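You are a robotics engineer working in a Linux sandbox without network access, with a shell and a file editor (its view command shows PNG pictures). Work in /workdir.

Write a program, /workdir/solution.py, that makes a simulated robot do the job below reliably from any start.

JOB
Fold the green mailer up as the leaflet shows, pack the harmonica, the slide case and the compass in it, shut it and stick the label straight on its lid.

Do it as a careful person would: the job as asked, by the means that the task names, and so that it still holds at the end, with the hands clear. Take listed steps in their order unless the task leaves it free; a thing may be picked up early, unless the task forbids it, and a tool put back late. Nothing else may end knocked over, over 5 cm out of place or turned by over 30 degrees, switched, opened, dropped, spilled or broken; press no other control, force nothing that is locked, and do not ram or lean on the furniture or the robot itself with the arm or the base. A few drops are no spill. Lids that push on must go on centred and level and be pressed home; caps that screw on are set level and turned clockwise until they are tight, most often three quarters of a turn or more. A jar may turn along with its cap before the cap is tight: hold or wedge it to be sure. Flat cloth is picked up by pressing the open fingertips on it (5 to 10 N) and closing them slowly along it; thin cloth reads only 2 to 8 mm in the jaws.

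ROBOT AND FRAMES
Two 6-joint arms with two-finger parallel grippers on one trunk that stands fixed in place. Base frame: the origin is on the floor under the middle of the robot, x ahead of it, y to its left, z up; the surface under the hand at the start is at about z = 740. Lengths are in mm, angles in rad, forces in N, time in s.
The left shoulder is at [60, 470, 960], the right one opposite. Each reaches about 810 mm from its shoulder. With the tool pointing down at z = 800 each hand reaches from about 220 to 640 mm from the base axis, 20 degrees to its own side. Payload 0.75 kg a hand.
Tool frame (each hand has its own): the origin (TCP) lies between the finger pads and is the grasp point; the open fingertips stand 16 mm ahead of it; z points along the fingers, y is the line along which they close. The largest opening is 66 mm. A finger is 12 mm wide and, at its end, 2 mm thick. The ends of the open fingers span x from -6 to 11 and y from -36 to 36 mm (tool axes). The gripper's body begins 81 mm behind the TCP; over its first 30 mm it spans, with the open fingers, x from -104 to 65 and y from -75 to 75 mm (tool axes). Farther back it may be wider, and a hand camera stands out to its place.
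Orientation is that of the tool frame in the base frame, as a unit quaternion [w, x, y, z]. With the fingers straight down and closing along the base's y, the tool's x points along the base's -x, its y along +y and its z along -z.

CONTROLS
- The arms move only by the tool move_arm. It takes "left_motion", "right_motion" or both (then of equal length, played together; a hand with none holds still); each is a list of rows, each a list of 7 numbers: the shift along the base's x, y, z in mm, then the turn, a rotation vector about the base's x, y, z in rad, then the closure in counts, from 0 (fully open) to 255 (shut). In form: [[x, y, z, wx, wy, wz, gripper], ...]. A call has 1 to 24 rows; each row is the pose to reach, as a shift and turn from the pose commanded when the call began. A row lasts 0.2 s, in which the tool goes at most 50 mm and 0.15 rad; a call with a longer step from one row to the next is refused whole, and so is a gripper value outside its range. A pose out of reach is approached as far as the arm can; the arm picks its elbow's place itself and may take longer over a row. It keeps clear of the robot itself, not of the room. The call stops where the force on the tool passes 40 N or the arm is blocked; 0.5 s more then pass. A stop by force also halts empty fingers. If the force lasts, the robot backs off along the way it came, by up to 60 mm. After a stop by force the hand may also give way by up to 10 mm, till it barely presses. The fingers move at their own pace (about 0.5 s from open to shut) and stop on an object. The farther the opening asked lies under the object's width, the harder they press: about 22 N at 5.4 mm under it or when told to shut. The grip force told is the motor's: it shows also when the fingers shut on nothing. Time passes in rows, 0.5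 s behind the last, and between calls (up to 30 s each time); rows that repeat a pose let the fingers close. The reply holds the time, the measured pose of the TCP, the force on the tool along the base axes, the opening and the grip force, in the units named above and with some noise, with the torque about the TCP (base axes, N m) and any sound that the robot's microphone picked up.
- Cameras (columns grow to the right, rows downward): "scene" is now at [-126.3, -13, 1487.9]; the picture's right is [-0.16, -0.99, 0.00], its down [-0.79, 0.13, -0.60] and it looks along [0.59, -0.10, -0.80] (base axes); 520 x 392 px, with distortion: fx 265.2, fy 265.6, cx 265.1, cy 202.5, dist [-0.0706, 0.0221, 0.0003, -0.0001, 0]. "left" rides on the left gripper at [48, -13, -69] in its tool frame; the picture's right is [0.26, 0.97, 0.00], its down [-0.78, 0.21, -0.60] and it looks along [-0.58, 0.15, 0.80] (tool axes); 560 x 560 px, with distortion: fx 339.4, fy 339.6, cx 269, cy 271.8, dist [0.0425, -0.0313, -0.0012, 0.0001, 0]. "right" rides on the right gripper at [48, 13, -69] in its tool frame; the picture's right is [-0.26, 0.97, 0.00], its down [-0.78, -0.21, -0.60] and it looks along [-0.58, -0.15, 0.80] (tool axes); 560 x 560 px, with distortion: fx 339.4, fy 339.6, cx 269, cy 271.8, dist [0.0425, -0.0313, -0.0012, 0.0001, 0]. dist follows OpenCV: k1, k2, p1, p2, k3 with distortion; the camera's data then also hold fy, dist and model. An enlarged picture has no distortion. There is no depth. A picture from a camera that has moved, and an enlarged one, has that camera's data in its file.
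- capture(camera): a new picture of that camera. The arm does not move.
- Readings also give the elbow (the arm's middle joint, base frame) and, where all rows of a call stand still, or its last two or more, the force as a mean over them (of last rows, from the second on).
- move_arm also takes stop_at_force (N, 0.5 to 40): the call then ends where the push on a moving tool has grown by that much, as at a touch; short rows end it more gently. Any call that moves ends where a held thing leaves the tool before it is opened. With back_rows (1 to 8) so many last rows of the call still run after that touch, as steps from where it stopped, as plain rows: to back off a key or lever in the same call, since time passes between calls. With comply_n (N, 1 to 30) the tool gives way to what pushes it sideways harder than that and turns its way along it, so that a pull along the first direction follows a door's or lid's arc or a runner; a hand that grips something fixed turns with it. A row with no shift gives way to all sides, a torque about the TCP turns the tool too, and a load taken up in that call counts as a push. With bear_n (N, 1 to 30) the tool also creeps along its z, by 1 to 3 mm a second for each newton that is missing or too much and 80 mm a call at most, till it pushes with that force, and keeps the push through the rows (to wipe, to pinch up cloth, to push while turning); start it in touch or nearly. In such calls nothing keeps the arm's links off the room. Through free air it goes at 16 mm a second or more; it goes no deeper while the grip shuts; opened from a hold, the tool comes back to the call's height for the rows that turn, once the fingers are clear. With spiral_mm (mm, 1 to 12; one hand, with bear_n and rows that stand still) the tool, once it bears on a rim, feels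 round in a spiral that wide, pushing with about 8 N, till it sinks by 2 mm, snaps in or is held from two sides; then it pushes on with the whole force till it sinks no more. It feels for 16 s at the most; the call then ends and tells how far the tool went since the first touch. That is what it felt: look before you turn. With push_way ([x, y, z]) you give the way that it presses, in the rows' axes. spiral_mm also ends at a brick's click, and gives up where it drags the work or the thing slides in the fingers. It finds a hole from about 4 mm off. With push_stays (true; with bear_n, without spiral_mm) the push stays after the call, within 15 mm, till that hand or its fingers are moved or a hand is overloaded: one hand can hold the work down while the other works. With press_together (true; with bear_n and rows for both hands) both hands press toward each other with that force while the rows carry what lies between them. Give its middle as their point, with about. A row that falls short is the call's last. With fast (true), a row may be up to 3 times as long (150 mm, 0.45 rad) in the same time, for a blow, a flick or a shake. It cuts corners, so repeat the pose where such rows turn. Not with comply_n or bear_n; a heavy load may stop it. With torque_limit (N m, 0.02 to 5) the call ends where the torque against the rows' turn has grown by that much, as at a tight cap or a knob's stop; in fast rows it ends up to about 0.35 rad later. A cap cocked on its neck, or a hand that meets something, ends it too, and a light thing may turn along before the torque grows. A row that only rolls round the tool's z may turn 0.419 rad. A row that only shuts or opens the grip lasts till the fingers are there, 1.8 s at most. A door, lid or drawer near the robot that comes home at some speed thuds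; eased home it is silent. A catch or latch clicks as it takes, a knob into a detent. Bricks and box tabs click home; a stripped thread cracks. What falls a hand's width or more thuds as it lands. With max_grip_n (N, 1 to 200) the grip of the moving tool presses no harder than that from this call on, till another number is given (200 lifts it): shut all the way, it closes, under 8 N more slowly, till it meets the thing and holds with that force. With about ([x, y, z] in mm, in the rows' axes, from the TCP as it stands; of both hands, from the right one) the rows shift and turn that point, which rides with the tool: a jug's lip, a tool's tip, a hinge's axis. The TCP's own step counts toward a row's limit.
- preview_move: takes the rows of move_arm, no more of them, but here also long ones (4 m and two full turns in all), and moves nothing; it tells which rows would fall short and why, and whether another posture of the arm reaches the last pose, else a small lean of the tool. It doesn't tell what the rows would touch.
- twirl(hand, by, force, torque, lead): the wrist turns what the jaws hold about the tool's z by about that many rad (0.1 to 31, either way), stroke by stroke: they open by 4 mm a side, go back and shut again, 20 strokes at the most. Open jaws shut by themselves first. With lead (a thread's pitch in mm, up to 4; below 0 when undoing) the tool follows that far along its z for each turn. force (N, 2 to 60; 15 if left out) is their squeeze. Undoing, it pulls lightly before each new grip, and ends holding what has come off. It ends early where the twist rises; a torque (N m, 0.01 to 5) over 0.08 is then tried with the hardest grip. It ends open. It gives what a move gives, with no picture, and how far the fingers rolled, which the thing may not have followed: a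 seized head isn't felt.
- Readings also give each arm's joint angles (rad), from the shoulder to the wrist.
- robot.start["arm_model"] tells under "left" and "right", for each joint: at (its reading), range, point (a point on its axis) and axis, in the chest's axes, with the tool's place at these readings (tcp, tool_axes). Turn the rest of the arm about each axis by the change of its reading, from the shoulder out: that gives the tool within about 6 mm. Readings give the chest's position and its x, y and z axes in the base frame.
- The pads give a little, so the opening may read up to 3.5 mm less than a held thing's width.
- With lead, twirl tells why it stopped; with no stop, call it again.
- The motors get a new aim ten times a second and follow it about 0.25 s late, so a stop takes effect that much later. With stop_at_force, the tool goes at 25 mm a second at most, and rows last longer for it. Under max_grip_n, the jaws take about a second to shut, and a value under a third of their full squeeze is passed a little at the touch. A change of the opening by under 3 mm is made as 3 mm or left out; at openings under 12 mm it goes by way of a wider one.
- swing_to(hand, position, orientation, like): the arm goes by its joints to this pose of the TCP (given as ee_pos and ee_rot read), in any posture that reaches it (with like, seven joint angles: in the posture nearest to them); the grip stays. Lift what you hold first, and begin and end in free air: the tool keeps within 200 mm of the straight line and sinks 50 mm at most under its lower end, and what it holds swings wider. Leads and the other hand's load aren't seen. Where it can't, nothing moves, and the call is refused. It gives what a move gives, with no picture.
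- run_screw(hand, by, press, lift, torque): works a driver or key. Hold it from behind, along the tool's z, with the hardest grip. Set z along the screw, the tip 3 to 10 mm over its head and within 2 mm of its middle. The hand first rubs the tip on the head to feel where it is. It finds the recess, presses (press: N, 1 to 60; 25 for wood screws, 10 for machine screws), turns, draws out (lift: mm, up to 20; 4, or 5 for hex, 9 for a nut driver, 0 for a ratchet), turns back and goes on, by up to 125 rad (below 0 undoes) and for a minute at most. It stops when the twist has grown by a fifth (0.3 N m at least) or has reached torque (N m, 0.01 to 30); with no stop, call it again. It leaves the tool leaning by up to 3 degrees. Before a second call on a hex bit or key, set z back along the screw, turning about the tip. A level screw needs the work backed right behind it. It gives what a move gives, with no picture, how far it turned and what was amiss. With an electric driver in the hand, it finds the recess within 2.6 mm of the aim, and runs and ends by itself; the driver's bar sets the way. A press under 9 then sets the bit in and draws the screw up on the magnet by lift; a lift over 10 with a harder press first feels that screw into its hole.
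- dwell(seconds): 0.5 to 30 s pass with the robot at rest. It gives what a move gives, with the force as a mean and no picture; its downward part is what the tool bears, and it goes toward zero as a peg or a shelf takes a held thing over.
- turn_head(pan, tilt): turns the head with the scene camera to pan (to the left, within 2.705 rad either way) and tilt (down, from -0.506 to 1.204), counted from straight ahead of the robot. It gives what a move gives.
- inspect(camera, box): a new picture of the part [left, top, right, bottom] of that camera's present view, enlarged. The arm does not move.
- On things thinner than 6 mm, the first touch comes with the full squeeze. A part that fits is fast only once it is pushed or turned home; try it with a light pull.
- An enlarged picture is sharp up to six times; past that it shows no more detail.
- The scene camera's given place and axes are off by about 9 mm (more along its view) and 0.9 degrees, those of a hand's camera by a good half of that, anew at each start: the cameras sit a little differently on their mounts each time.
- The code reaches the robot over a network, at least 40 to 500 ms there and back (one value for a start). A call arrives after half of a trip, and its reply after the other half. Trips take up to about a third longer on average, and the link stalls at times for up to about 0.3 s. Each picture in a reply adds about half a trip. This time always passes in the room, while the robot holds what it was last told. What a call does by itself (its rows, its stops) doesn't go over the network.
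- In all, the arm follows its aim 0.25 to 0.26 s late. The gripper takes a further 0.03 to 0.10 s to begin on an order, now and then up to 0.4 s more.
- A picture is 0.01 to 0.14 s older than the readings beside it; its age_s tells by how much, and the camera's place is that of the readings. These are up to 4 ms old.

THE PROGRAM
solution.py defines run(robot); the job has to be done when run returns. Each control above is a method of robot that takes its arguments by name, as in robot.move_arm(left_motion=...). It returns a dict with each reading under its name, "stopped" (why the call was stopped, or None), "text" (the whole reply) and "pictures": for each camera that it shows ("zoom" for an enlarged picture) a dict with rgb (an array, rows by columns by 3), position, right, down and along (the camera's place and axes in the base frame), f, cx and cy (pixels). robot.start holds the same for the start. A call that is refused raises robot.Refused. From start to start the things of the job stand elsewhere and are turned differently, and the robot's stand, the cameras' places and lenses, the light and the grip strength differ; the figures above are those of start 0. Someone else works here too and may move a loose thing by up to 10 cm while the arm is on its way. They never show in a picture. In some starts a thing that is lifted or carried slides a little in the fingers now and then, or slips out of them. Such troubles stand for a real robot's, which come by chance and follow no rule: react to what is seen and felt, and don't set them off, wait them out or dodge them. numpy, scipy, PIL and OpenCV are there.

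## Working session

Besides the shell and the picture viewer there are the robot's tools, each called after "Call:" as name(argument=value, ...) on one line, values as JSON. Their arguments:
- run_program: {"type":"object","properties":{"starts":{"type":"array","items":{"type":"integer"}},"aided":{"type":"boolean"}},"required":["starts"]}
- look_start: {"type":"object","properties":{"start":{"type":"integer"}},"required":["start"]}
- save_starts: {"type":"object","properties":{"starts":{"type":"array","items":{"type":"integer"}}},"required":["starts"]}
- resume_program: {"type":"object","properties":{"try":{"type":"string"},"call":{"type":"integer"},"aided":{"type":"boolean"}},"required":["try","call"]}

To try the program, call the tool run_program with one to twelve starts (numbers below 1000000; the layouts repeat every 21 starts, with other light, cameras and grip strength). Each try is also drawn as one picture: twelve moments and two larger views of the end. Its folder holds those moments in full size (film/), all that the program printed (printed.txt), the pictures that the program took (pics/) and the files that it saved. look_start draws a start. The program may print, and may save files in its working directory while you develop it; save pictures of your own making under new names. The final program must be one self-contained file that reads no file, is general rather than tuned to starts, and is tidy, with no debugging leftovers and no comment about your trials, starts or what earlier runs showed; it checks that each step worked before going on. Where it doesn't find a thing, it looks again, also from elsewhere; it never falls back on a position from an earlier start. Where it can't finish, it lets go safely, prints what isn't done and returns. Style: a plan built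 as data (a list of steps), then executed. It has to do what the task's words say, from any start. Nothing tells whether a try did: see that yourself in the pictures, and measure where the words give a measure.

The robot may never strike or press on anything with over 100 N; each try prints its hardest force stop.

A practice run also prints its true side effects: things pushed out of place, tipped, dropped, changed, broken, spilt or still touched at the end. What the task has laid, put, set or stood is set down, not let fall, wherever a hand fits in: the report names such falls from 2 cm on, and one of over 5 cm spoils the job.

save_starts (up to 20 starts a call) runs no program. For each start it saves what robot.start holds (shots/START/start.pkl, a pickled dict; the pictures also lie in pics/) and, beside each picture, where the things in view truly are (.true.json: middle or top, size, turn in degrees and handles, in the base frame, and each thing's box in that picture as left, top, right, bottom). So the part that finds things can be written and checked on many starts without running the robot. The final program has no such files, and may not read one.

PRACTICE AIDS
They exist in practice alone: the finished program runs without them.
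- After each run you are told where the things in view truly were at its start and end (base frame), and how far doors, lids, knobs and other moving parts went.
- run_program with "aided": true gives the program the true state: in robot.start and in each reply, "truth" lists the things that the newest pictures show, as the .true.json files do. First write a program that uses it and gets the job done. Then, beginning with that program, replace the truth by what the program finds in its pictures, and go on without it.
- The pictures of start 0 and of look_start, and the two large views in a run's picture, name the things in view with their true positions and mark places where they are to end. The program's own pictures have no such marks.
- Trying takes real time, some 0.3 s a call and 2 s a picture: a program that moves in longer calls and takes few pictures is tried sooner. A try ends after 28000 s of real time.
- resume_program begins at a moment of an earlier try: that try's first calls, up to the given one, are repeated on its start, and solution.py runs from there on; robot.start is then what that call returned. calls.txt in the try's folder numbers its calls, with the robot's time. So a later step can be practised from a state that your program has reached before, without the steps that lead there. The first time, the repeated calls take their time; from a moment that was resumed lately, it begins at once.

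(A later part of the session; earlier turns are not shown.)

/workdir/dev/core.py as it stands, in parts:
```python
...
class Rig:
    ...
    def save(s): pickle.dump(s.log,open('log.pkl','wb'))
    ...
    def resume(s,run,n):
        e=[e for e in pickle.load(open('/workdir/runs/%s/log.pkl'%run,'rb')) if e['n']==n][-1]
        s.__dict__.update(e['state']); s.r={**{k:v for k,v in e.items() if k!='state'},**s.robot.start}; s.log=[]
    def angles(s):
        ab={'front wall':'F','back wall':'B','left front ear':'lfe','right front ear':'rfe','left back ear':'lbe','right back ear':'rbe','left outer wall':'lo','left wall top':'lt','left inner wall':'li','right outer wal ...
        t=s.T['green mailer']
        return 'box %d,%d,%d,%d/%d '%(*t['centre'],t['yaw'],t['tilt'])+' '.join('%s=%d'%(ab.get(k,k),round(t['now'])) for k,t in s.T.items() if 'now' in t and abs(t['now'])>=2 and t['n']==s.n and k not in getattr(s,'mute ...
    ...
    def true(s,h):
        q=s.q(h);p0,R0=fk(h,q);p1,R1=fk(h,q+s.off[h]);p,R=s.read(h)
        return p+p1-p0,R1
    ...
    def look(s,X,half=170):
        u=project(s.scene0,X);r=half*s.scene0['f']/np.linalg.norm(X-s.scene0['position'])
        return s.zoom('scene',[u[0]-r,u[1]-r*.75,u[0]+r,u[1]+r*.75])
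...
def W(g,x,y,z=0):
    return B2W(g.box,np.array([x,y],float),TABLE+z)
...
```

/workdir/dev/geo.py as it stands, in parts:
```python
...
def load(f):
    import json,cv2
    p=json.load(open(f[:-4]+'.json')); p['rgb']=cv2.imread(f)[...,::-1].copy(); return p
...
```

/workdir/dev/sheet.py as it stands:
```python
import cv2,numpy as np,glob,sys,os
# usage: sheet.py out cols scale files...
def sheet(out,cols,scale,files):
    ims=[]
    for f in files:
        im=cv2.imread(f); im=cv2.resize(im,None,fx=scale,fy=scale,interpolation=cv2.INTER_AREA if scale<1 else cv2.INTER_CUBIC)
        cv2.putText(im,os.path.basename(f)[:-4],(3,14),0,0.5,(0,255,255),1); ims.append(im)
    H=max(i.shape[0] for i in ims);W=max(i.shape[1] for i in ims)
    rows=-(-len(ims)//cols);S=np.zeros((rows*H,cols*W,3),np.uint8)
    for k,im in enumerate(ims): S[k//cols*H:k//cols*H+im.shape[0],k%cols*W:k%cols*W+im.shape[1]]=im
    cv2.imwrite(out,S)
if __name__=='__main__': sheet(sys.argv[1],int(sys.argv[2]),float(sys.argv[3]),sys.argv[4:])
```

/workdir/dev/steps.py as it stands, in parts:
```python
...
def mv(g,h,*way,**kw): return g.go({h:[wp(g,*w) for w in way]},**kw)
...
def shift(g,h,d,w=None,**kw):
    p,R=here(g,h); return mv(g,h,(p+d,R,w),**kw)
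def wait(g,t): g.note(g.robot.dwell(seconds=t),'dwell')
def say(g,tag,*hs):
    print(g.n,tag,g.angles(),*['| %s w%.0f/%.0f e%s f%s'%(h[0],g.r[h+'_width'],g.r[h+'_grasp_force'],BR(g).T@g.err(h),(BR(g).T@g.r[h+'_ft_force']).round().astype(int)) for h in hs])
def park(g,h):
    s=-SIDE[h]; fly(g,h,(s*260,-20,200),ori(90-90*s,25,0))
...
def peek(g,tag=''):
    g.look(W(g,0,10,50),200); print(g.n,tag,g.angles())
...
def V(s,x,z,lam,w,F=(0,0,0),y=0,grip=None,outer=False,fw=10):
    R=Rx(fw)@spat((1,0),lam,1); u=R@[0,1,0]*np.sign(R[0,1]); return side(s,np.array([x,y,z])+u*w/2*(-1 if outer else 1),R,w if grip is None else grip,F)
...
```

```bash
cd /workdir; cat dev/model.py dev/opt.py dev/blank.py dev/dry.py dev/lg.py; ls runs/046_start11 runs/046_start11/pics
```

```text
from geo import *
import cv2
from scipy.spatial import ConvexHull
TH=1.4
def mir(p,s): return [(s*x,y) for x,y in p]
PANELS={'base':(None,None,None,[(-98,-56.5),(98,-56.5),(98,56.5),(-98,56.5)]),
 'F':('base',(0,-56.5),(0,-1),[(-96,-56.5),(96,-56.5),(96,-115.3),(-96,-115.3)]),
 'B':('base',(0,56.5),(0,1),[(-96,56.5),(96,56.5),(96,115),(-96,115)]),
 'L':('B',(0,115),(0,1),[(-88,115),(88,115),(88,224.5),(-88,224.5)]),
 'T':('L',(0,224.5),(0,1),[(83,224.5),(83,254),(76,271),(59,278),(-59,278),(-76,271),(-83,254),(-83,224.5)])}
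for c,s in (('r',1),('l',-1)):
    ear=[(95,60.5),(148,61),(148,97.8),(122.5,111.8),(95,113.8)]
    PANELS[c+'fe']=('F',(s*95,0),(s,0),[(s*x,-y) for x,y in ear]); PANELS[c+'be']=('B',(s*95,0),(s,0),mir(ear,s))
    PANELS[c+'o']=('base',(s*98.2,0),(s,0),mir([(98.2,-58),(156.2,-58),(156.2,58),(98.2,58)],s))
    PANELS[c+'t']=(c+'o',(s*156.2,0),(s,0),mir([(156.2,-54),(163,-54),(163,54),(156.2,54)],s))
    PANELS[c+'i']=(c+'t',(s*163,0),(s,0),mir([(163,-54),(220.5,-51),(220.5,51),(163,54)],s))
    PANELS[c+'w']=('L',(s*87,0),(s,0),mir([(87,118),(96,118.5),(105,123.5),(115,133.5),(126,147.5),(137,164),(137,201.5),(87,219)],s))
def frames(A):
    T={'base':(np.eye(3),np.zeros(3))}
    for k,(par,pt,out,_) in PANELS.items():
        if par is None: continue
        a=A.get(k,A.get(k[1:],0) if k[0] in 'rl' else 0)
        r=rv(np.cross([*out,0],[0,0,1])*np.radians(a)); c=np.array([*pt,TH]); R,t=T[par]
        T[k]=(R@r,R@(c-r@c)+t)
    return T
def on(A,k,x,y,dz=0):
    R,t=frames(A)[k]; return R@[x,y,TH+dz]+t
class Hull:
    def __init__(s,V,step=7):
        s.V=np.array(V,float); h=ConvexHull(s.V); s.eq=np.unique(h.equations.round(5),axis=0)
        s.faces=[];E=set()
        for e in s.eq:
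            i=np.nonzero(abs(s.V@e[:3]+e[3])<.05)[0]; c=s.V[i].mean(0); u=unit(s.V[i[0]]-c); v=np.cross(e[:3],u)
            i=i[np.argsort(np.arctan2((s.V[i]-c)@v,(s.V[i]-c)@u))]; s.faces.append(i)
            E|={tuple(sorted((a,b))) for a,b in zip(i,np.roll(i,1))}
        s.P=np.vstack([np.linspace(s.V[a],s.V[b],int(np.linalg.norm(s.V[a]-s.V[b])/step)+2) for a,b in E])
        s.c=s.V.mean(0); s.r=np.linalg.norm(s.V-s.c,axis=1).max()
    def d(s,X): return (X@s.eq[:,:3].T+s.eq[:,3]).max(1)
def boxv(x,y,z): return [(a,b,c) for a in x for b in y for c in z]
def octa(c,r): return [np.array(c)+r*np.array(v) for v in boxv((-1,1),(-.5,.5),(-.5,.5))+boxv((-.5,.5),(-1,1),(-.5,.5))+boxv((-.5,.5),(-.5,.5),(-1,1))]
PH={k:Hull([(x,y,z) for x,y in v[3] for z in (0,2*TH)]) for k,v in PANELS.items()}
def finger(s): return Hull(boxv((-3.5,8.5),(0,2*s),(16,))+boxv((-28,28),(8*s,26*s),(-54,))+boxv((-20,20),(8*s,26*s),(-81,)),5)
PARTS={'f+':finger(1),'f-':finger(-1),'rail':Hull(boxv((-22,20),(-75,75),(-105,-81))),'body':Hull(boxv((-28,28),(-35,35),(-225,-105)),12),
 'd405':Hull(boxv((-125,-68),(-21,21),(-142,-92))),'brk':Hull(boxv((-68,-25),(-15,15),(-135,-110))),'cam':Hull(octa((0,0,0),15)),'arm':Hull(boxv((-28,28),(-30,30),(0,300)),15)}
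TIP=np.array([2.5,0,16.])
def toW(box): return rv([0,0,box[2]]),np.array([box[0],box[1],740.])
BOX=(365,0,-np.pi/2)
def hand(h,p,R,w,box=BOX):
    """p: tip centre in the box frame, w: opening. returns parts and the arm's margins"""
    o=np.asarray(p,float)-R@TIP; out=[]
    for k,H in PARTS.items():
        if k=='arm': continue
        d={'f+':[0,w/2,0],'f-':[0,-w/2,0],'cam':[49,-13 if h=='left' else 13,-78]}.get(k,[0,0,0])
        out.append((h[0]+':'+k,H,R,o+R@d))
    Rb,tb=toW(box); q,d=ik(h,Rb@o+tb,Rb@R); m={'reach':595-d}
    if q is not None:
        q=q[0]; m['joint']=np.degrees(np.minimum(q-LO,HI-q).min()); m['q']=np.degrees(q)
        _,_,P,_=fk(h,q,True); wr=Rb.T@(P[4]-tb); el=Rb.T@(P[2]-tb)
        out.append((h[0]+':arm',PARTS['arm'],tool(el-wr,np.cross(el-wr,[0,0,1])),wr))
    return out,m
def card(A): return [(k,PH[k],R,t) for k,(R,t) in frames(A).items()]
def dist(a,b,cut=40):
    _,H,R,t=a;_,G,S,u=b
    if np.linalg.norm(R@H.c+t-S@G.c-u)>H.r+G.r+cut: return cut
    return min(cut,G.d((H.P@R.T+t-u)@S).min(),H.d((G.P@S.T+u-t)@R).min())
def gaps(parts,others=(),box=BOX,skip=(),cut=40):
    out={}; Rb,tb=toW(box)
    for a in parts:
        X=a[1].P@a[2].T+a[3]; Xw=X@Rb.T+tb
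        if a[0][2]!='f': out[a[0]+'/table']=X[:,2].min()
        out[a[0]+'/robot']=np.maximum(Xw[:,0]-180,Xw[:,2]-885).min()
        for b in others:
            k=a[0]+'/'+b[0]
            if not any(s in k for s in skip): out[k]=dist(a,b,cut)
    return out
def worst(g,n=3): return ' '.join('%s=%d'%(k,g[k]) for k in sorted(g,key=g.get)[:n] if g[k]<40)
def render(objs,az=-90,el=45,size=(400,330),scale=.85,centre=(0,20,60),title=''):
    a,e=np.radians([az,el]); v=np.array([np.cos(a)*np.cos(e),np.sin(a)*np.cos(e),np.sin(e)]); r=np.array([-np.sin(a),np.cos(a),0]); u=np.cross(v,r)
    W,Hh=size; im=np.full((Hh,W,3),235,np.uint8); Z=np.full((Hh,W),-1e9); gx,gy=np.meshgrid(np.arange(W),np.arange(Hh))
    for name,H,R,t in objs:
        V=H.V@R.T+t-centre; S=np.c_[W/2+V@r*scale,Hh/2-V@u*scale]
        col=np.array((70,170,60) if ':' not in name else (200,120,90) if name[0]=='l' else (90,110,210))
        for f,eq in zip(H.faces,H.eq):
            n=R@eq[:3]
            if n@v<1e-3: continue
            m=np.zeros((Hh,W),np.uint8); cv2.fillConvexPoly(m,np.int32(S[f].round()),1); cv2.polylines(m,[np.int32(S[f].round())],True,2)
            z=(n@V[f[0]]-(n@r)*(gx-W/2)/scale-(n@u)*(Hh/2-gy)/scale)/(n@v); z=np.clip(z,(V[f]@v).min(),(V[f]@v).max())
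            k=(m>0)&(z>Z); Z[k]=z[k]; im[k]=col*(.55+.45*abs(n@unit([.3,-.5,.8]))); im[k&(m==2)]=col*.35
    cv2.putText(im,title,(3,12),0,.4,(0,0,0),1); return im
def grid(ims,cols,out='/workdir/pics/a.png'):
    ims=ims+[ims[0]*0]*(-len(ims)%cols);cv2.imwrite(out,np.vstack([np.hstack(ims[i:i+cols]) for i in range(0,len(ims),cols)]))
def ln(az,tilt,yaxis):
    a,t,y=np.radians([az,tilt,yaxis])
    return tool(-np.array([np.cos(a)*np.sin(t),np.sin(a)*np.sin(t),np.cos(t)]),[np.cos(y),np.sin(y),0])
from model import *
from scipy.optimize import minimize
def score(g,m,cap=15):
    v=np.array(list(g.values())+[m['reach']/2,m.get('joint',-20)])
    return np.sum(np.maximum(0,cap-v)**2)
def search(f,lo,hi,n=150,keep=3,x0=None,seed=0,it=120):
    rng=np.random.default_rng(seed);lo,hi=np.array(lo,float),np.array(hi,float)
    X=rng.uniform(lo,hi,(n,len(lo))); 
    if x0 is not None: X=np.vstack([X,x0]) if n else np.array([x0])
    v=[f(x) for x in X];out=[]
    for i in np.argsort(v)[:keep]:
        s=minimize(f,X[i],method='Nelder-Mead',bounds=list(zip(lo,hi)),options=dict(maxfev=it,initial_simplex=np.clip(np.vstack([X[i],X[i]+np.diag((hi-lo)*.06*np.where(X[i]>(lo+hi)/2,-1,1))]),lo,hi)));out.append((s.fun,s.x))
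    return sorted(out,key=lambda a:a[0])
def ori(az,tilt,roll):
    """body leans by tilt toward az; roll 0 = D405 on the upper side"""
    return Rz(az)@Ry(tilt)@tool([0,0,-1],[0,-1,0])@Rz(roll)
from geo import *
import cv2
from scipy.ndimage import map_coordinates
from scipy.optimize import least_squares
HALF=[(0,-104.5),(6,-106),(10,-110.5),(11,-115.3),(96,-115.3),(96,-113.8),(122.5,-111.8),(148,-97.8),(148,-63.5),(145,-60.5),(130,-60.5),None,(150,-58),(158,-58),(158,-54),(220.5,-51),(220.5,51),(158,54),(158,58),(150,58),None,(145,60.5),(148,63.5),(148,97.8),(122.5,111.8),(104,113.2),None,(105,123.5),(115,133.5),(126,147.5),(137,164),(137,201.5),(89,218),(88.5,225.5),(83,226),(83,254),(81,263.5),(76,271),(68.5,276),(59,278),(0,278)]
def samples(step=4.,half=HALF):
    P=[];N=[]
    for sg in (1,-1):
        for a,b in zip(half[:-1],half[1:]):
            if a is None or b is None: continue
            a=np.array(a,float);b=np.array(b,float);L=np.linalg.norm(b-a)
            if L<6: continue
            t=(b-a)/L;n=np.array([t[1],-t[0]]);k=max(1,int((L-3)/step))
            for s in (np.arange(k)+.5)/k*(L-3)+1.5:
                P.append((a+t*s)*[sg,1]);N.append(n*[sg,1])
    return np.array(P),np.array(N)
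POLY=np.array([p for p in HALF if p]+[(-p[0],p[1]) for p in HALF[::-1] if p],float)
PS,NS=samples()
def greenness(rgb):
    f=rgb.astype(np.float32); return f[...,1]-(f[...,0]+f[...,2])/2
def greenmask(rgb):
    f=cv2.GaussianBlur(rgb.astype(np.float32),(0,0),1.0)
    return (f[...,1]-(f[...,0]+f[...,2])/2)/(f.mean(-1)+8)>0.24
def moved(p,d,about):
    """camera turned by d[:3] about a point and shifted by d[3:]"""
    r=rv(d[:3]);R=r@camR(p);q=dict(p);q['position']=r@(np.asarray(p['position'])-about)+about+d[3:]
    q['right'],q['down'],q['along']=R.T;return q
def B2W(pose,xy,z=742.8):
    c,s=np.cos(pose[2]),np.sin(pose[2])
    return np.stack([pose[0]+c*xy[...,0]-s*xy[...,1],pose[1]+s*xy[...,0]+c*xy[...,1],np.full(xy.shape[:-1],z)],-1)
def edges(p,X,X2,G,V,rad):
    u=project(p,X);t=project(p,X2)-u;t/=np.linalg.norm(t,axis=1)[:,None]
    front=((X-p['position'])@camR(p))[:,2]>20
    H,W=G.shape
    return u,t,front&(u[:,0]>3)&(u[:,0]<W-4)&(u[:,1]>3)&(u[:,1]<H-4)
def fitcam(p,pose,rads=(60,40,25,12,6,3,3),prior=(0.08,15)):
    X=B2W(pose,PS);Tn=B2W(pose,PS+np.c_[-NS[:,1],NS[:,0]]*.5);Xo=B2W(pose,PS+NS*.5)
    G=cv2.GaussianBlur(greenness(p['rgb']),(0,0),0.7);V=cv2.GaussianBlur(p['rgb'].astype(np.float32).mean(-1),(0,0),1)
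    m=greenmask(p['rgb']); lev=np.median(G[m]); vg=np.median(V[m])
    dark=cv2.morphologyEx(((V<0.75*vg)&~m).astype(np.uint8),cv2.MORPH_OPEN,np.ones((11,11)));dark=cv2.dilate(dark,np.ones((11,11))).astype(np.float32)
    d=np.zeros(6);c0=np.asarray(p['position'],float);q=p
    for rad in rads:
        u,t,ok=edges(q,X,Tn,G,V,rad); n=np.c_[t[:,1],-t[:,0]]; n*=np.sign(((project(q,Xo)-u)*n).sum(1))[:,None]
        s=np.arange(-rad-2,rad+2.01,.5);pts=u[:,None]+s[None,:,None]*n[:,None]
        g=map_coordinates(G,[pts[...,1],pts[...,0]],order=1,mode='nearest');dk=map_coordinates(dark,[pts[...,1],pts[...,0]],order=0,cval=1)
        gr=(g[:,:-4]-g[:,4:])*(dk[:,2:-2]==0);k=np.argmax(gr*(1-.3*np.abs(s[2:-2])/rad),1);i=np.arange(len(k));k=np.clip(k,1,gr.shape[1]-2)
        a,b,c=gr[i,k-1],gr[i,k],gr[i,k+1];off=s[2:-2][k]+.5*np.clip(.5*(a-c)/np.minimum(a-2*b+c,-1e-6),-1,1)
        ok&=b>0.2*lev;tgt=u+off[:,None]*n
        if ok.sum()<12: return None
        sc=max(.5,rad/8)
        def f(d):
            r=((project(moved(p,d,c0),X[ok])-tgt[ok])*n[ok]).sum(1)/sc
            return np.r_[np.sign(r)*np.sqrt(np.log1p(r*r)),d[:3]/prior[0],d[3:]/prior[1]]
        sol=least_squares(f,d,x_scale=[.01]*3+[2]*3);d=sol.x;q=moved(p,d,c0)
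    res=((project(q,X)-tgt)*n).sum(1)
    cov=np.linalg.inv(sol.jac.T@sol.jac)
    return dict(cam=q,d=d,ok=ok,res=res,X=X,tgt=tgt,n=n,cov=cov)
def draw(p,pose):
    im=p['rgb'][...,::-1].copy()
    X=B2W(pose,PS);ok=((X-p['position'])@camR(p))[:,2]>20
    for u in project(p,X[ok]):
        if abs(u).max()<2000: cv2.circle(im,(int(u[0]*4),int(u[1]*4)),4,(0,0,255),-1,cv2.LINE_AA,2)
    return im
def truepose(T):
    ref={'front wall':(0,-56.5),'back wall':(0,56.5),'left outer wall':(-98.2,0),'right outer wall':(98.2,0),'left wall top':(-156.2,0),'right wall top':(156.2,0),'left inner wall':(-163,0),'right inner wall':(163,0),'left front ear':(-95,-86.5),'right front ear':(95,-86.5),'left back ear':(-95,86.5),'right back ear':(95,86.5)}
    A=np.array([v for k,v in ref.items() if k in T]);Bv=np.array([T[k]['pivot'][:2] for k in ref if k in T])
    t=T['green mailer']
    return least_squares(lambda x:(B2W(x,A)[:,:2]-Bv).ravel(),[*t['centre'][:2],np.radians(t['yaw'])]).x
"""dry run of solution.py against a perfect robot: reach, joint ends, keep-out"""
import sys,runpy,pickle,traceback; sys.path.insert(0,'/workdir/dev')
import core,steps,model
from core import *
class Fake:
    class Refused(Exception): pass
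    def __init__(s): s.start=pickle.load(open('/workdir/shots/11/start.pkl','rb')); s.start={k:v for k,v in s.start.items() if k not in('truth',)}; s.q=None
    def bind(s,g):
        s.g=g; s.q={h:g.qd[h].copy() for h in HANDS}; s.p={h:g.cmd[h] for h in HANDS}; s.w={h:66. for h in HANDS}; s.worst={}
    def check(s,h,q):
        m=np.degrees(np.minimum(q-LO,HI-q)); p,R=fk(h,q+s.g.off[h]); ko=99;tb=99
        for k,H in model.PARTS.items():
            if k in('arm','f+','f-'): continue
            X=(H.V+([49,-13*SIDE[h],-78] if k=='cam' else 0))@R.T+p; ko=min(ko,np.maximum(X[:,0]-180,X[:,2]-885).min()); tb=min(tb,X[:,2].min()-740)
        d=ik(h,*fk(h,q))[1]
        for name,v,lim in (('joint%d'%(m.argmin()+1),m.min(),5),('reach',595-d,8),('keepout',ko,4),('table',tb,5)):
            if v<lim:
                fr=[f for f in traceback.extract_stack() if f.filename.endswith(('steps.py','solution.py')) and f.name not in('mv','fly','shift','hold','unhold','park')][-1]
                k='%s:%d %s %s'%(fr.name,fr.lineno,h,name); s.worst[k]=min(v,s.worst.get(k,99))
    def reply(s):
        r={'text':'','stopped':None,'pictures':{}}
        for h in HANDS:
            p,R=fk(h,s.q[h]); r.update({h+'_ee_pos':p,h+'_ee_rot':R2q(R),h+'_joint angles':np.insert(s.q[h],2,0),h+'_width':s.w[h],h+'_grasp_force':0,h+'_ft_force':np.zeros(3)})
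        return r
    def move_arm(s,**a):
        for h in HANDS:
            p0,R0=s.p[h]
            for row in a.get(h+'_motion',[]):
                s.p[h]=(p0+row[:3],rv(row[3:6])@R0); q=ik1(h,*s.p[h],s.q[h])
                if abs(q-s.q[h]).max()>1: print('JUMP',h,np.degrees(s.q[h]),np.degrees(q))
                s.q[h]=q; s.check(h,q); s.w[h]=66*(1-row[6]/255)
        return s.reply()
    def swing_to(s,hand,position,orientation,like):
        s.p[hand]=(np.array(position),q2R(orientation)); s.q[hand]=ik1(hand,*s.p[hand],np.delete(like,2)); s.check(hand,s.q[hand]); return s.reply()
    def dwell(s,seconds): return s.reply()
f=Fake()
for name in('resume','restore'):
    def wrap(fn):
        def w(s,*a): fn(s,*a); f.bind(s); s.r.update(f.reply())
        return w
    setattr(Rig,name,wrap(getattr(Rig,name)))
Rig.save=Rig.look=Rig.cap=Rig.zoom=Rig.settle=lambda *a,**k:None
steps.sync=steps.say=steps.see=steps.peek=lambda *a,**k:None
try: runpy.run_path('/workdir/solution.py')['run'](f)
except Exception: print(''.join(traceback.format_exc().splitlines(True)[-14:]))
for k,v in f.worst.items(): print(k,int(v))
print('dry done')
"""lg.py run a b [hand]: log of calls"""
import sys; sys.path.insert(0,'/workdir/dev')
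from steps import *
run,a,b=sys.argv[1],int(sys.argv[2]),int(sys.argv[3]); hs=sys.argv[4:] or ['right']
for e in pickle.load(open('/workdir/runs/%s/log.pkl'%run,'rb')):
    if a<=e['n']<=b and e['tag'] in('move','dwell'):
        g=Rig.__new__(Rig); g.__dict__.update(e['state']); g.r=e
        print(e['n'],'%.0f'%e['time'],*['| %s goal%s e%s f%s w%.0f/%.0f rot%s'%(h[0],B(g,g.goal[h][0]).round(),BR(g).T@g.err(h),(BR(g).T@g.r[h+'_ft_force']).round().astype(int),e[h+'_width'],e[h+'_grasp_force'],np.degrees(BR(g).T@logR(g.tip(h)[1]@g.goal[h][1].T))) for h in hs])
runs/046_start11:
calls.txt
film
film.png
log.pkl
pics
printed.txt
solution.py

runs/046_start11/pics:
326_zoom.json
326_zoom.png
328_zoom.json
328_zoom.png
333_zoom.json
333_zoom.png
```

```bash
cd /workdir; cat runs/046_start11/printed.txt; python dev/sheet.py pics/a.png 2 0.8 runs/046_start11/pics/326_zoom.png runs/046_start11/pics/333_zoom.png; tail -5 runs/046_start11/calls.txt
```

```text
262 relax box 370,23,741,-92/0 ro=90 rt=69 ri=111
263 w9 box 370,20,741,-92/0 ro=90 rt=70 ri=110 | r w9/17 e[-0.1 -1.  -1.1] f[-3  2  7]
264 w12 box 370,18,741,-92/0 ro=90 rt=70 ri=106 | r w13/5 e[ 1.6 -0.6 -2.1] f[ 5 -1  8]
265 w16 box 370,18,741,-92/0 ro=90 rt=70 ri=106 | r w16/0 e[ 2.4 -2.3 -4.9] f[ 7 -4  1]
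266 w26 box 370,18,742,-92/0 ro=90 rt=70 ri=106 | r w26/0 e[ 2.7 -1.8 -4.9] f[ 7 -5  2]
267  box 370,18,742,-92/0 ro=90 rt=70 ri=105
263 804.0 s move_arm
264 805.9 s move_arm
265 807.4 s move_arm
266 808.8 s move_arm
267 809.2 s inspect
```

View /workdir/pics/a.png

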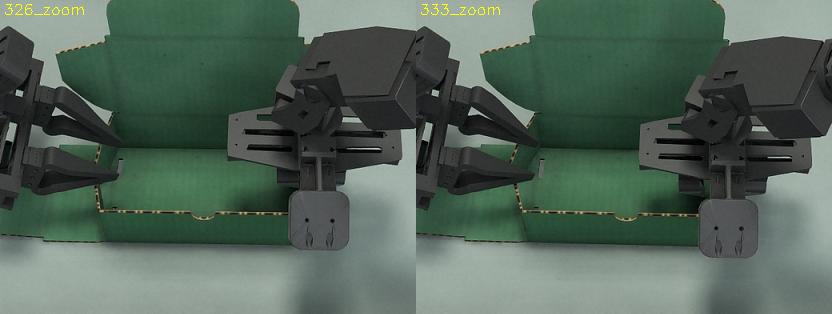

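```bash
cd /workdir; cat > solution.py <<'E'
import sys; sys.path.insert(0,'/workdir/dev')
from steps import *
def run(robot):
    g=Rig(robot); g.resume('046_start11',267); g.mute=()
    h='right'
    def L(z,w,F=0,grip=None,lam=0,x=100): return V(1,x,z,lam,w,(0,0,-F),grip=grip,outer=True)
    try:
        mv(g,h,L(14,40,x=112),L(110,40,x=112),v=15); park(g,h); peek(g,'r off')
        shift(g,'left',Z*80); park(g,'left'); peek(g,'l off'); wait(g,10); peek(g,'later')
        g.look(W(g,90,0,30),90)
    finally: g.save()
E
python dev/dry.py
```

```text
dry done
```

Call:
resume_program(try="046_start11", call=267, aided=true)

```text
start 11: the program ran to its end; ended at 831 s after 9 calls; force stops 0; side effects: none; picture: runs/047_start11/film.png
truly, at the start (base frame, mm): green mailer middle [356.0, -4.0, 741.0], turned -90.0 degrees; harmonica middle [379.0, -297.0, 757.0], turned 5.0 degrees; green mailer inside top [360.0, -4.0, 743.0], turned -90.0 degrees; slide case middle [365.0, -468.0, 756.0], turned 6.0 degrees; compass middle [402.0, -382.0, 756.0], turned -18.0 degrees; label middle [367.0, 372.0, 815.0], turned -97.0 degrees; green mailer front wall middle [271.0, -4.0, 741.0], turned to 0.0 degrees (shut 90.0, open 0.0); green mailer left front ear middle [272.0, 116.0, 741.0], turned to -0.0 degrees (shut 90.0, open 0.0); green mailer left outer wall middle [357.0, 123.0, 741.0], turned to -0.0 degrees (shut 90.0, open 0.0); green mailer right front ear middle [271.0, -123.0, 741.0], turned to -0.0 degrees (shut 90.0, open 0.0); green mailer back wall middle [442.0, -5.0, 741.0], turned to -0.0 degrees (shut 90.0, open 0.0); green mailer right outer wall middle [355.0, -132.0, 741.0], turned to -0.0 degrees (shut 90.0,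 open 0.0); green mailer left wall top middle [357.0, 156.0, 741.0], turned to 0.0 degrees (shut 90.0, open 0.0); green mailer left back ear middle [441.0, 115.0, 741.0], turned to 0.0 degrees (shut 90.0, open 0.0); green mailer right wall top middle [355.0, -164.0, 741.0], turned to 0.0 degrees (shut 90.0, open 0.0); green mailer left inner wall middle [357.0, 187.0, 741.0], turned to 0.0 degrees (shut 90.0, open 0.0)
truly, at the end (base frame, mm): green mailer middle [370.0, 19.0, 741.0], turned -91.0 degrees; harmonica middle [378.0, -297.0, 757.0], turned 5.0 degrees; green mailer inside top [374.0, 19.0, 743.0], turned -91.0 degrees; slide case middle [365.0, -468.0, 756.0], turned 6.0 degrees; compass middle [402.0, -382.0, 756.0], turned -18.0 degrees; label middle [367.0, 372.0, 815.0], turned -97.0 degrees; green mailer right lid wing middle [438.0, -91.0, 854.0], turned to -1.3 degrees (shut 90.0, open 0.0); label feeder middle [412.0, 366.0, 777.0], turned -97.0 degrees; green mailer left lid wing middle [443.0, 125.0, 854.0], turned to -1.2 degrees (shut 90.0, open 0.0); green mailer right wall top middle [367.0, -114.0, 791.0], turned to 53.2 degrees (shut 90.0, open 0.0); green mailer right inner wall middle [368.0, -85.0, 799.0], turned to 63.8 degrees (shut 90.0, open 0.0); green mailer left inner wall middle [374.0, 210.0, 742.0], turned to -0.1 degrees (shut 90.0, open 0.0); green mailer left wall top middle [373.0, 178.0, 742.0], turned to 0.3 degrees (shut 90.0, open 0.0); green mailer right outer wall middle [367.0, -97.0, 765.0], turned to 52.4 degrees (shut 90.0, open 0.0); green mailer right front ear middle [333.0, -79.0, 771.0], turned to 82.8 degrees (shut 90.0, open 0.0); green mailer left front ear middle [337.0, 122.0, 771.0], turned to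 71.0 degrees (shut 90.0, open 0.0)
truly, parts that move: green mailer front wall turns from 90 (shut) to 0 (open) degrees: 0 at the start, 0 to 86.9 on the way, 84.8 at the end; green mailer left front ear turns from 90 (shut) to 0 (open) degrees: -0 at the start, -0 to 76.5 on the way, 71 at the end; green mailer left outer wall turns from 90 (shut) to 0 (open) degrees: -0 at the start, -0 to 0.8 on the way, 0.5 at the end; green mailer right front ear turns from 90 (shut) to 0 (open) degrees: -0 at the start, -0 to 82.8 on the way, 82.8 at the end; green mailer back wall turns from 90 (shut) to 0 (open) degrees: -0 at the start, -0 to 91.6 on the way, 83.2 at the end; green mailer right outer wall turns from 90 (shut) to 0 (open) degrees: -0 at the start, -0 to 90 on the way, 52.4 at the end; green mailer left wall top turns from 90 (shut) to 0 (open) degrees: 0 at the start, 0 to 0.3 on the way, 0.3 at the end; green mailer left back ear turns from 90 (shut) to 0 (open) degrees: 0 at the start, 0 to 74.2 on the way, 65.2 at the end
270 r off box 370,18,742,-92/0 F=87 lfe=72 B=92 lbe=66
273 l off box 370,19,741,-91/0 lfe=71 rfe=83 ro=52 rt=53 ri=64
275 later box 370,19,741,-91/0 lfe=71 rfe=83 ro=52 rt=53 ri=64
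```

```bash
cd /workdir; ls runs/047_start11/pics; python dev/sheet.py pics/a.png 2 1 runs/047_start11/pics/*zoom.png; python - <<'E'
import json,glob
f=sorted(glob.glob('shots/11/pics/*scene.true.json'))[0]
d=json.load(open(f))
d=d if isinstance(d,list) else d.get('things',d)
for t in d:
    if 'right' in t['name'] or t['name'] in('green mailer','green mailer inside'): print(t)
E
```

```text
335_zoom.json
335_zoom.png
338_zoom.json
338_zoom.png
341_zoom.json
341_zoom.png
343_zoom.json
343_zoom.png
344_zoom.json
344_zoom.png
{'name': 'green mailer', 'centre': [356.0, -4.0, 741.0], 'size': [196.0, 113.0, 3.0], 'yaw': -90.0, 'tilt': 0, 'foot_top_z': [740.0, 743.0], 'box': [218, 174, 279, 209]}
{'name': 'green mailer inside', 'top': [360.0, -4.0, 743.0], 'size': [152.0, 86.0], 'yaw': -90.0}
{'name': 'green mailer right front ear', 'centre': [271.0, -123.0, 741.0], 'handles': [[275.0, -143.0, 741.0]], 'moves': 'turns', 'axis': [-1.0, 0.01, 0.0], 'pivot': [269.0, -99.0, 741.0], 'now': -0.0, 'shut_open': [90.0, 0.0], 'box': [278, 202, 296, 217]}
{'name': 'green mailer right outer wall', 'centre': [355.0, -132.0, 741.0], 'moves': 'turns', 'axis': [-1.0, 0.01, 0.0], 'pivot': [355.0, -102.0, 741.0], 'now': -0.0, 'shut_open': [90.0, 0.0], 'box': [275, 173, 297, 203]}
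{'name': 'green mailer right wall top', 'centre': [355.0, -164.0, 741.0], 'moves': 'turns', 'axis': [-1.0, 0.01, 0.0], 'pivot': [355.0, -160.0, 741.0], 'now': 0.0, 'shut_open': [90.0, 0.0], 'box': [291, 173, 298, 200]}
```

View /workdir/pics/a.png

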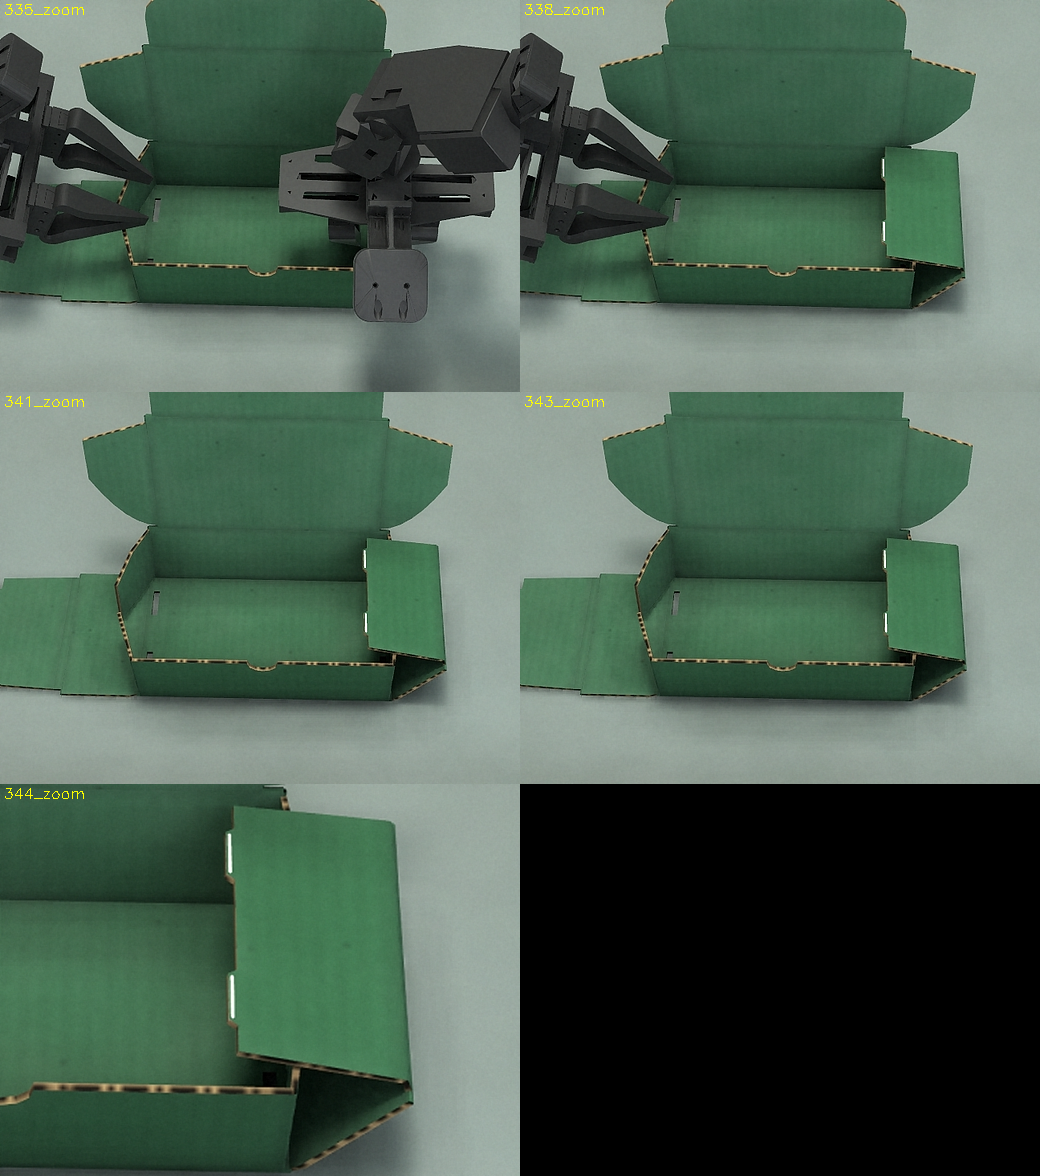

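```bash
cd /workdir; cat > dev/t1.py <<'E'
import sys; sys.path.insert(0,'/workdir/dev')
from steps import *
for run in ('041_start11','042_start11','044_start11','045_start11','046_start11','047_start11'):
    print(run)
    for e in pickle.load(open('/workdir/runs/%s/log.pkl'%run,'rb')):
        if e['tag'].startswith('zoom'):
            T={k:v for k,v in e['state']['T'].items() if v['n']==e['n']}
            print(' ',e['n'],' '.join('%s=%.1f'%(''.join(w[0] for w in k.split()),t['now']) for k,t in T.items() if 'now' in t and not k.startswith('left') and 'wing' not in k))
e=pickle.load(open('/workdir/runs/046_start11/log.pkl','rb'))[-1]
for k,t in e['state']['T'].items():
    if 'right' in k: print(k,{a:b for a,b in t.items() if a not in('name','moves','box','shut_open')})
E
python dev/t1.py
```

```text
041_start11
  237 rfe=84.2 row=68.2 rwt=55.6 riw=2.8 rbe=83.1
  239 rfe=91.3 row=89.2 rwt=66.1 riw=8.0 rbe=94.9
  241 rfe=105.1 row=92.5 rwt=70.1 riw=28.9 rbe=104.6
  244 rfe=89.2 row=88.5 rwt=64.0 riw=76.6 rbe=89.6
  248 rfe=90.4 row=89.3 rwt=66.4 riw=93.2 rbe=90.3
  250 rfe=90.2 row=90.1 rwt=66.7 riw=112.2 rbe=90.2
  252 rfe=89.7 row=90.1 rwt=65.7 riw=114.2 rbe=89.7
042_start11
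  258 rfe=89.7 row=90.1 rwt=65.8 riw=114.1 rbe=89.7
  262 rfe=89.6 row=90.1 rwt=66.5 riw=113.4 l=-1.4 rbe=89.6
  267 rfe=89.6 row=90.1 rwt=66.9 riw=113.0 rbe=89.6
  271 fw=88.5 rfe=89.6 bw=85.9 row=90.1 rwt=67.9 riw=112.1 rbe=89.6
044_start11
  246 rfe=101.2 row=91.9 rwt=74.3 riw=27.9 rbe=101.5
  248 rfe=90.0 row=90.4 rwt=77.8 riw=26.8 rbe=90.0
  252 rfe=90.0 row=90.4 rwt=99.0 riw=39.8 rbe=90.0
  256 rfe=89.6 row=90.1 rwt=98.4 riw=60.4 rbe=89.6
  258 rfe=89.4 row=89.0 rwt=97.5 riw=62.9 rbe=89.5
  260 rfe=89.4 row=89.0 rwt=95.7 riw=65.5 rbe=89.5
045_start11
  252 fw=86.3 rfe=90.0 row=90.4 rwt=98.7 riw=51.1
  256 fw=86.2 rfe=89.4 row=88.9 rwt=89.3 riw=74.4
  258 rfe=89.6 row=90.0 rwt=69.5 riw=110.5
  260 rfe=89.6 row=90.0 rwt=68.7 riw=111.3
046_start11
  262 rfe=89.6 row=90.0 rwt=69.2 riw=110.8 rbe=89.6
  267 rfe=89.5 row=89.6 rwt=70.0 riw=105.4 rbe=89.5
047_start11
  270 fw=86.9 bw=91.6 l=-0.3 tf=0.0
  273 rfe=82.8 row=52.4 rwt=53.2 riw=63.8
  275 rfe=82.8 row=52.4 rwt=53.2 riw=63.8
  276 rfe=82.8 row=52.4 rwt=53.2 riw=63.8
right front ear {'centre': [335.0, -76.0, 771.0], 'handles': [[354.0, -77.0, 768.0]], 'axis': [-0.06, 0.0, 1.0], 'pivot': [310.0, -75.0, 771.0], 'now': 89.5, 'n': 267}
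right outer wall {'centre': [368.0, -80.0, 771.0], 'axis': [-1.0, 0.03, 0.0], 'pivot': [368.0, -80.0, 742.0], 'now': 89.6, 'n': 267}
right wall top {'centre': [368.0, -77.0, 801.0], 'axis': [-1.0, 0.03, 0.0], 'pivot': [368.0, -81.0, 800.0], 'now': 70.0, 'n': 267}
right inner wall {'centre': [368.0, -72.0, 773.0], 'handles': [[368.0, -70.0, 753.0]], 'axis': [-1.0, 0.03, 0.0], 'pivot': [368.0, -74.0, 802.0], 'now': 105.4, 'n': 267}
right back ear {'centre': [399.0, -78.0, 769.0], 'handles': [[379.0, -77.0, 764.0]], 'axis': [0.03, 0.0, -1.0], 'pivot': [423.0, -78.0, 771.0], 'now': 89.5, 'n': 267}
right lid wing {'centre': [423.0, -84.0, 858.0], 'handles': [[422.0, -104.0, 870.0]], 'axis': [0.02, -0.01, -1.0], 'pivot': [423.0, -63.0, 855.0], 'now': -1.3, 'n': 260}
```

```bash
cd /workdir
cat > solution.py <<'E'
import sys; sys.path.insert(0,'/workdir/dev')
from steps import *
def run(robot):
    g=Rig(robot); g.resume('046_start11',267); g.mute=('right front ear','right back ear','left front ear','left back ear')
    h='right'
    def L(z,w,F=0,grip=None,lam=0,x=100): return V(1,x,z,lam,w,(0,0,-F),grip=grip,outer=True)
    try:
        mv(g,h,L(19,26),L(19,16),v=2); say(g,'w16',h)
        for n in (3,5,8):
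            mv(g,h,L(19,10,grip=0),hold=10,max_grip_n=n); say(g,'n%d'%n,h); peek(g); wait(g,4); peek(g)
        mv(g,h,L(19,10,8,grip=0),hold=3); say(g,'down',h); peek(g)
        mv(g,h,L(19,10,3,grip=0,lam=-14),hold=3,w=.03); say(g,'roll',h); peek(g)
    finally: g.save()
E
python dev/dry.py
```

```text
dry done
```

Call:
resume_program(try="046_start11", call=267, aided=true)

```text
start 11: the program ran to its end; ended at 845 s after 17 calls; force stops 0; side effects: ml box right side is still touched; ml box right inner is still touched; ml box left front ear is still touched; ml box left back ear is still touched; picture: runs/048_start11/film.png
truly, at the start (base frame, mm): green mailer middle [356.0, -4.0, 741.0], turned -90.0 degrees; harmonica middle [379.0, -297.0, 757.0], turned 5.0 degrees; green mailer inside top [360.0, -4.0, 743.0], turned -90.0 degrees; slide case middle [365.0, -468.0, 756.0], turned 6.0 degrees; compass middle [402.0, -382.0, 756.0], turned -18.0 degrees; label middle [367.0, 372.0, 815.0], turned -97.0 degrees; green mailer front wall middle [271.0, -4.0, 741.0], turned to 0.0 degrees (shut 90.0, open 0.0); green mailer left front ear middle [272.0, 116.0, 741.0], turned to -0.0 degrees (shut 90.0, open 0.0); green mailer left outer wall middle [357.0, 123.0, 741.0], turned to -0.0 degrees (shut 90.0, open 0.0); green mailer right front ear middle [271.0, -123.0, 741.0], turned to -0.0 degrees (shut 90.0, open 0.0); green mailer back wall middle [442.0, -5.0, 741.0], turned to -0.0 degrees (shut 90.0, open 0.0); green mailer right outer wall middle [355.0, -132.0, 741.0], turned to -0.0 degrees (shut 90.0, open 0.0); green mailer left wall top middle [357.0, 156.0, 741.0], turned to 0.0 degrees (shut 90.0, open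 0.0); green mailer left back ear middle [441.0, 115.0, 741.0], turned to 0.0 degrees (shut 90.0, open 0.0); green mailer right wall top middle [355.0, -164.0, 741.0], turned to 0.0 degrees (shut 90.0, open 0.0); green mailer left inner wall middle [357.0, 187.0, 741.0], turned to 0.0 degrees (shut 90.0, open 0.0)
truly, at the end (base frame, mm): green mailer middle [372.0, 19.0, 744.0], turned -92.0 degrees; harmonica middle [378.0, -297.0, 757.0], turned 5.0 degrees; green mailer inside top [376.0, 19.0, 745.0], turned -92.0 degrees; slide case middle [365.0, -468.0, 756.0], turned 6.0 degrees; compass middle [402.0, -382.0, 756.0], turned -18.0 degrees; label middle [367.0, 372.0, 815.0], turned -97.0 degrees; green mailer right outer wall middle [370.0, -78.0, 775.0], turned to 90.4 degrees (shut 90.0, open 0.0); green mailer right inner wall middle [370.0, -72.0, 776.0], turned to 100.9 degrees (shut 90.0, open 0.0); green mailer right wall top middle [370.0, -74.0, 804.0], turned to 79.5 degrees (shut 90.0, open 0.0); green mailer right back ear middle [401.0, -76.0, 773.0], turned to 90.0 degrees (shut 90.0, open 0.0); green mailer left back ear middle [408.0, 123.0, 769.0], turned to 67.1 degrees (shut 90.0, open 0.0); green mailer left front ear middle [341.0, 122.0, 770.0], turned to 74.0 degrees (shut 90.0, open 0.0); green mailer left outer wall middle [376.0, 147.0, 742.0], turned to 1.2 degrees (shut 90.0, open 0.0); green mailer left lid wing middle [430.0, 128.0, 855.0], turned to -1.1 degrees (shut 90.0, open 0.0); green mailer left wall top middle [377.0, 179.0, 742.0], turned to 0.3 degrees (shut 90.0, open 0.0); green mailer left inner wall middle [377.0, 211.0, 742.0], turned to -0.1 degrees (shut 90.0, open 0.0)
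truly, parts that move: green mailer front wall turns from 90 (shut) to 0 (open) degrees: 0 at the start, 0 to 86.8 on the way, 86.6 at the end; green mailer left front ear turns from 90 (shut) to 0 (open) degrees: -0 at the start, -0 to 75.1 on the way, 74 at the end; green mailer left outer wall turns from 90 (shut) to 0 (open) degrees: -0 at the start, -0 to 2.5 on the way, 1.2 at the end; green mailer right front ear turns from 90 (shut) to 0 (open) degrees: -0 at the start, -0 to -0 on the way, -0 at the end; green mailer back wall turns from 90 (shut) to 0 (open) degrees: -0 at the start, -0 to -0 on the way, -0 at the end; green mailer right outer wall turns from 90 (shut) to 0 (open) degrees: -0 at the start, -0 to 90.4 on the way, 90.4 at the end; green mailer left wall top turns from 90 (shut) to 0 (open) degrees: 0 at the start, 0 to 0.3 on the way, 0.3 at the end; green mailer left back ear turns from 90 (shut) to 0 (open) degrees: 0 at the start, 0 to 70.2 on the way, 67.1 at the end
268 w16 box 372,20,744,-91/1 F=87 ro=90 rt=70 ri=105 | r w16/1 e[ 0.5 -0.5 -2.5] f[-6  4 -3]
269 n3 box 372,19,744,-91/2 ro=90 rt=70 ri=110 | r w9/10 e[ 1.  -0.2 -1.3] f[-7  4  0]
270  box 372,19,744,-91/2 ro=90 rt=70 ri=110
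272  box 372,19,745,-91/2 ro=90 rt=70 ri=110
273 n5 box 372,19,745,-91/2 ro=90 rt=70 ri=110 | r w9/11 e[ 1.3 -0.1 -0.1] f[-4  2 -3]
274  box 372,19,745,-91/2 lo=2 ro=90 rt=70 ri=110
276  box 372,19,745,-91/2 lo=2 ro=90 rt=70 ri=110
277 n8 box 372,19,745,-91/2 lo=2 ro=90 rt=70 ri=110 | r w9/10 e[1.4 0.  1.2] f[-3  1 -3]
278  box 372,19,745,-91/2 lo=2 ro=90 rt=70 ri=110
280  box 372,19,746,-91/2 lo=2 ro=90 rt=70 ri=110
281 down box 371,18,741,-92/0 ro=90 rt=73 ri=108 | r w9/10 e[ 3.5 -2.3 -6.9] f[-6  4  8]
282  box 371,18,741,-92/0 ro=90 rt=73 ri=107
  [283] heard: click, click
283 roll box 372,19,744,-92/1 ro=90 rt=80 ri=101 | r w16/9 e[ 4.3  0.3 -2.9] f[12 -5  5]
284  box 372,19,744,-92/1 ro=90 rt=80 ri=101
```

```bash
cd /workdir
cat > solution.py <<'E'
import sys; sys.path.insert(0,'/workdir/dev')
from steps import *
def run(robot):
    g=Rig(robot); g.resume('048_start11',284); g.mute=('right front ear','right back ear','left front ear','left back ear')
    h='right'
    def L(z,w,F=0,grip=None,lam=0,x=100): return V(1,x,z,lam,w,(0,0,-F),grip=grip,outer=True)
    try:
        mv(g,h,L(19,10,3,grip=0,lam=0),w=.05); peek(g)
        mv(g,h,L(19,36,x=112),L(110,36,x=112),v=15); park(g,h); peek(g,'r off')
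        shift(g,'left',Z*80); park(g,'left'); peek(g,'l off'); wait(g,10); peek(g,'later')
        g.look(W(g,90,0,30),90); print(g.angles())
        g.look(W(g,0,60,70),60); print(g.angles())
        g.look(W(g,0,-60,40),50); print(g.angles())
    finally: g.save()
E
python dev/dry.py
```

```text
box 372,19,744,-92/1 
box 372,19,744,-92/1 
box 372,19,744,-92/1 
dry done
```

Call:
resume_program(try="048_start11", call=284, aided=true)

```text
start 11: the program ran to its end; ended at 869 s after 13 calls; force stops 0; side effects: none; picture: runs/049_start11/film.png
truly, at the start (base frame, mm): green mailer middle [356.0, -4.0, 741.0], turned -90.0 degrees; harmonica middle [379.0, -297.0, 757.0], turned 5.0 degrees; green mailer inside top [360.0, -4.0, 743.0], turned -90.0 degrees; slide case middle [365.0, -468.0, 756.0], turned 6.0 degrees; compass middle [402.0, -382.0, 756.0], turned -18.0 degrees; label middle [367.0, 372.0, 815.0], turned -97.0 degrees; green mailer front wall middle [271.0, -4.0, 741.0], turned to 0.0 degrees (shut 90.0, open 0.0); green mailer left front ear middle [272.0, 116.0, 741.0], turned to -0.0 degrees (shut 90.0, open 0.0); green mailer left outer wall middle [357.0, 123.0, 741.0], turned to -0.0 degrees (shut 90.0, open 0.0); green mailer right front ear middle [271.0, -123.0, 741.0], turned to -0.0 degrees (shut 90.0, open 0.0); green mailer back wall middle [442.0, -5.0, 741.0], turned to -0.0 degrees (shut 90.0, open 0.0); green mailer right outer wall middle [355.0, -132.0, 741.0], turned to -0.0 degrees (shut 90.0, open 0.0); green mailer left wall top middle [357.0, 156.0, 741.0], turned to 0.0 degrees (shut 90.0, open 0.0); green mailer left back ear middle [441.0, 115.0, 741.0], turned to 0.0 degrees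 (shut 90.0, open 0.0); green mailer right wall top middle [355.0, -164.0, 741.0], turned to 0.0 degrees (shut 90.0, open 0.0); green mailer left inner wall middle [357.0, 187.0, 741.0], turned to 0.0 degrees (shut 90.0, open 0.0)
truly, at the end (base frame, mm): green mailer middle [371.0, 20.0, 741.0], turned -92.0 degrees; harmonica middle [378.0, -297.0, 757.0], turned 5.0 degrees; green mailer inside top [375.0, 20.0, 743.0], turned -92.0 degrees; slide case middle [365.0, -468.0, 756.0], turned 6.0 degrees; compass middle [402.0, -382.0, 756.0], turned -18.0 degrees; label middle [367.0, 372.0, 815.0], turned -97.0 degrees; green mailer right lid wing middle [423.0, -90.0, 855.0], turned to -1.2 degrees (shut 90.0, open 0.0); green mailer left lid wing middle [429.0, 126.0, 855.0], turned to -1.1 degrees (shut 90.0, open 0.0); label feeder middle [412.0, 366.0, 777.0], turned -97.0 degrees; green mailer left inner wall middle [376.0, 211.0, 743.0], turned to -0.1 degrees (shut 90.0, open 0.0); green mailer right wall top middle [368.0, -75.0, 800.0], turned to 79.6 degrees (shut 90.0, open 0.0); green mailer left wall top middle [376.0, 180.0, 742.0], turned to 0.3 degrees (shut 90.0, open 0.0); green mailer right outer wall middle [368.0, -79.0, 771.0], turned to 89.6 degrees (shut 90.0, open 0.0); green mailer left front ear middle [340.0, 123.0, 770.0], turned to 73.2 degrees (shut 90.0, open 0.0); green mailer right inner wall middle [368.0, -72.0, 772.0], turned to 99.6 degrees (shut 90.0, open 0.0); green mailer left back ear middle [407.0, 124.0, 769.0], turned to 65.4 degrees (shut 90.0, open 0.0)
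truly, parts that move: green mailer front wall turns from 90 (shut) to 0 (open) degrees: 0 at the start, 0 to 87.8 on the way, 87.8 at the end; green mailer left front ear turns from 90 (shut) to 0 (open) degrees: -0 at the start, -0 to 75.1 on the way, 73.2 at the end; green mailer left outer wall turns from 90 (shut) to 0 (open) degrees: -0 at the start, -0 to 2.5 on the way, 0.9 at the end; green mailer right front ear turns from 90 (shut) to 0 (open) degrees: -0 at the start, -0 to 89.5 on the way, 89.5 at the end; green mailer back wall turns from 90 (shut) to 0 (open) degrees: -0 at the start, -0 to 91.3 on the way, 91.3 at the end; green mailer right outer wall turns from 90 (shut) to 0 (open) degrees: -0 at the start, -0 to 90.4 on the way, 89.6 at the end; green mailer left wall top turns from 90 (shut) to 0 (open) degrees: 0 at the start, 0 to 0.3 on the way, 0.3 at the end; green mailer left back ear turns from 90 (shut) to 0 (open) degrees: 0 at the start, 0 to 70.2 on the way, 65.4 at the end
286  box 371,19,743,-92/1 ro=90 rt=80 ri=101
289 r off box 371,19,742,-92/1 F=87 B=91
292 l off box 371,20,741,-92/0 ro=90 rt=80
294 later box 371,20,741,-92/0 ro=90 rt=80 ri=100
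box 371,20,741,-92/0 ro=90 rt=80 ri=100
box 371,20,741,-92/0 ro=90 rt=80 ri=100
box 371,20,741,-92/0 ro=90 rt=80 ri=100
```

```bash
cd /workdir; python dev/sheet.py pics/a.png 2 1 $(ls runs/049_start11/pics/*zoom.png | tail -4)
```

```text
(no output)
```

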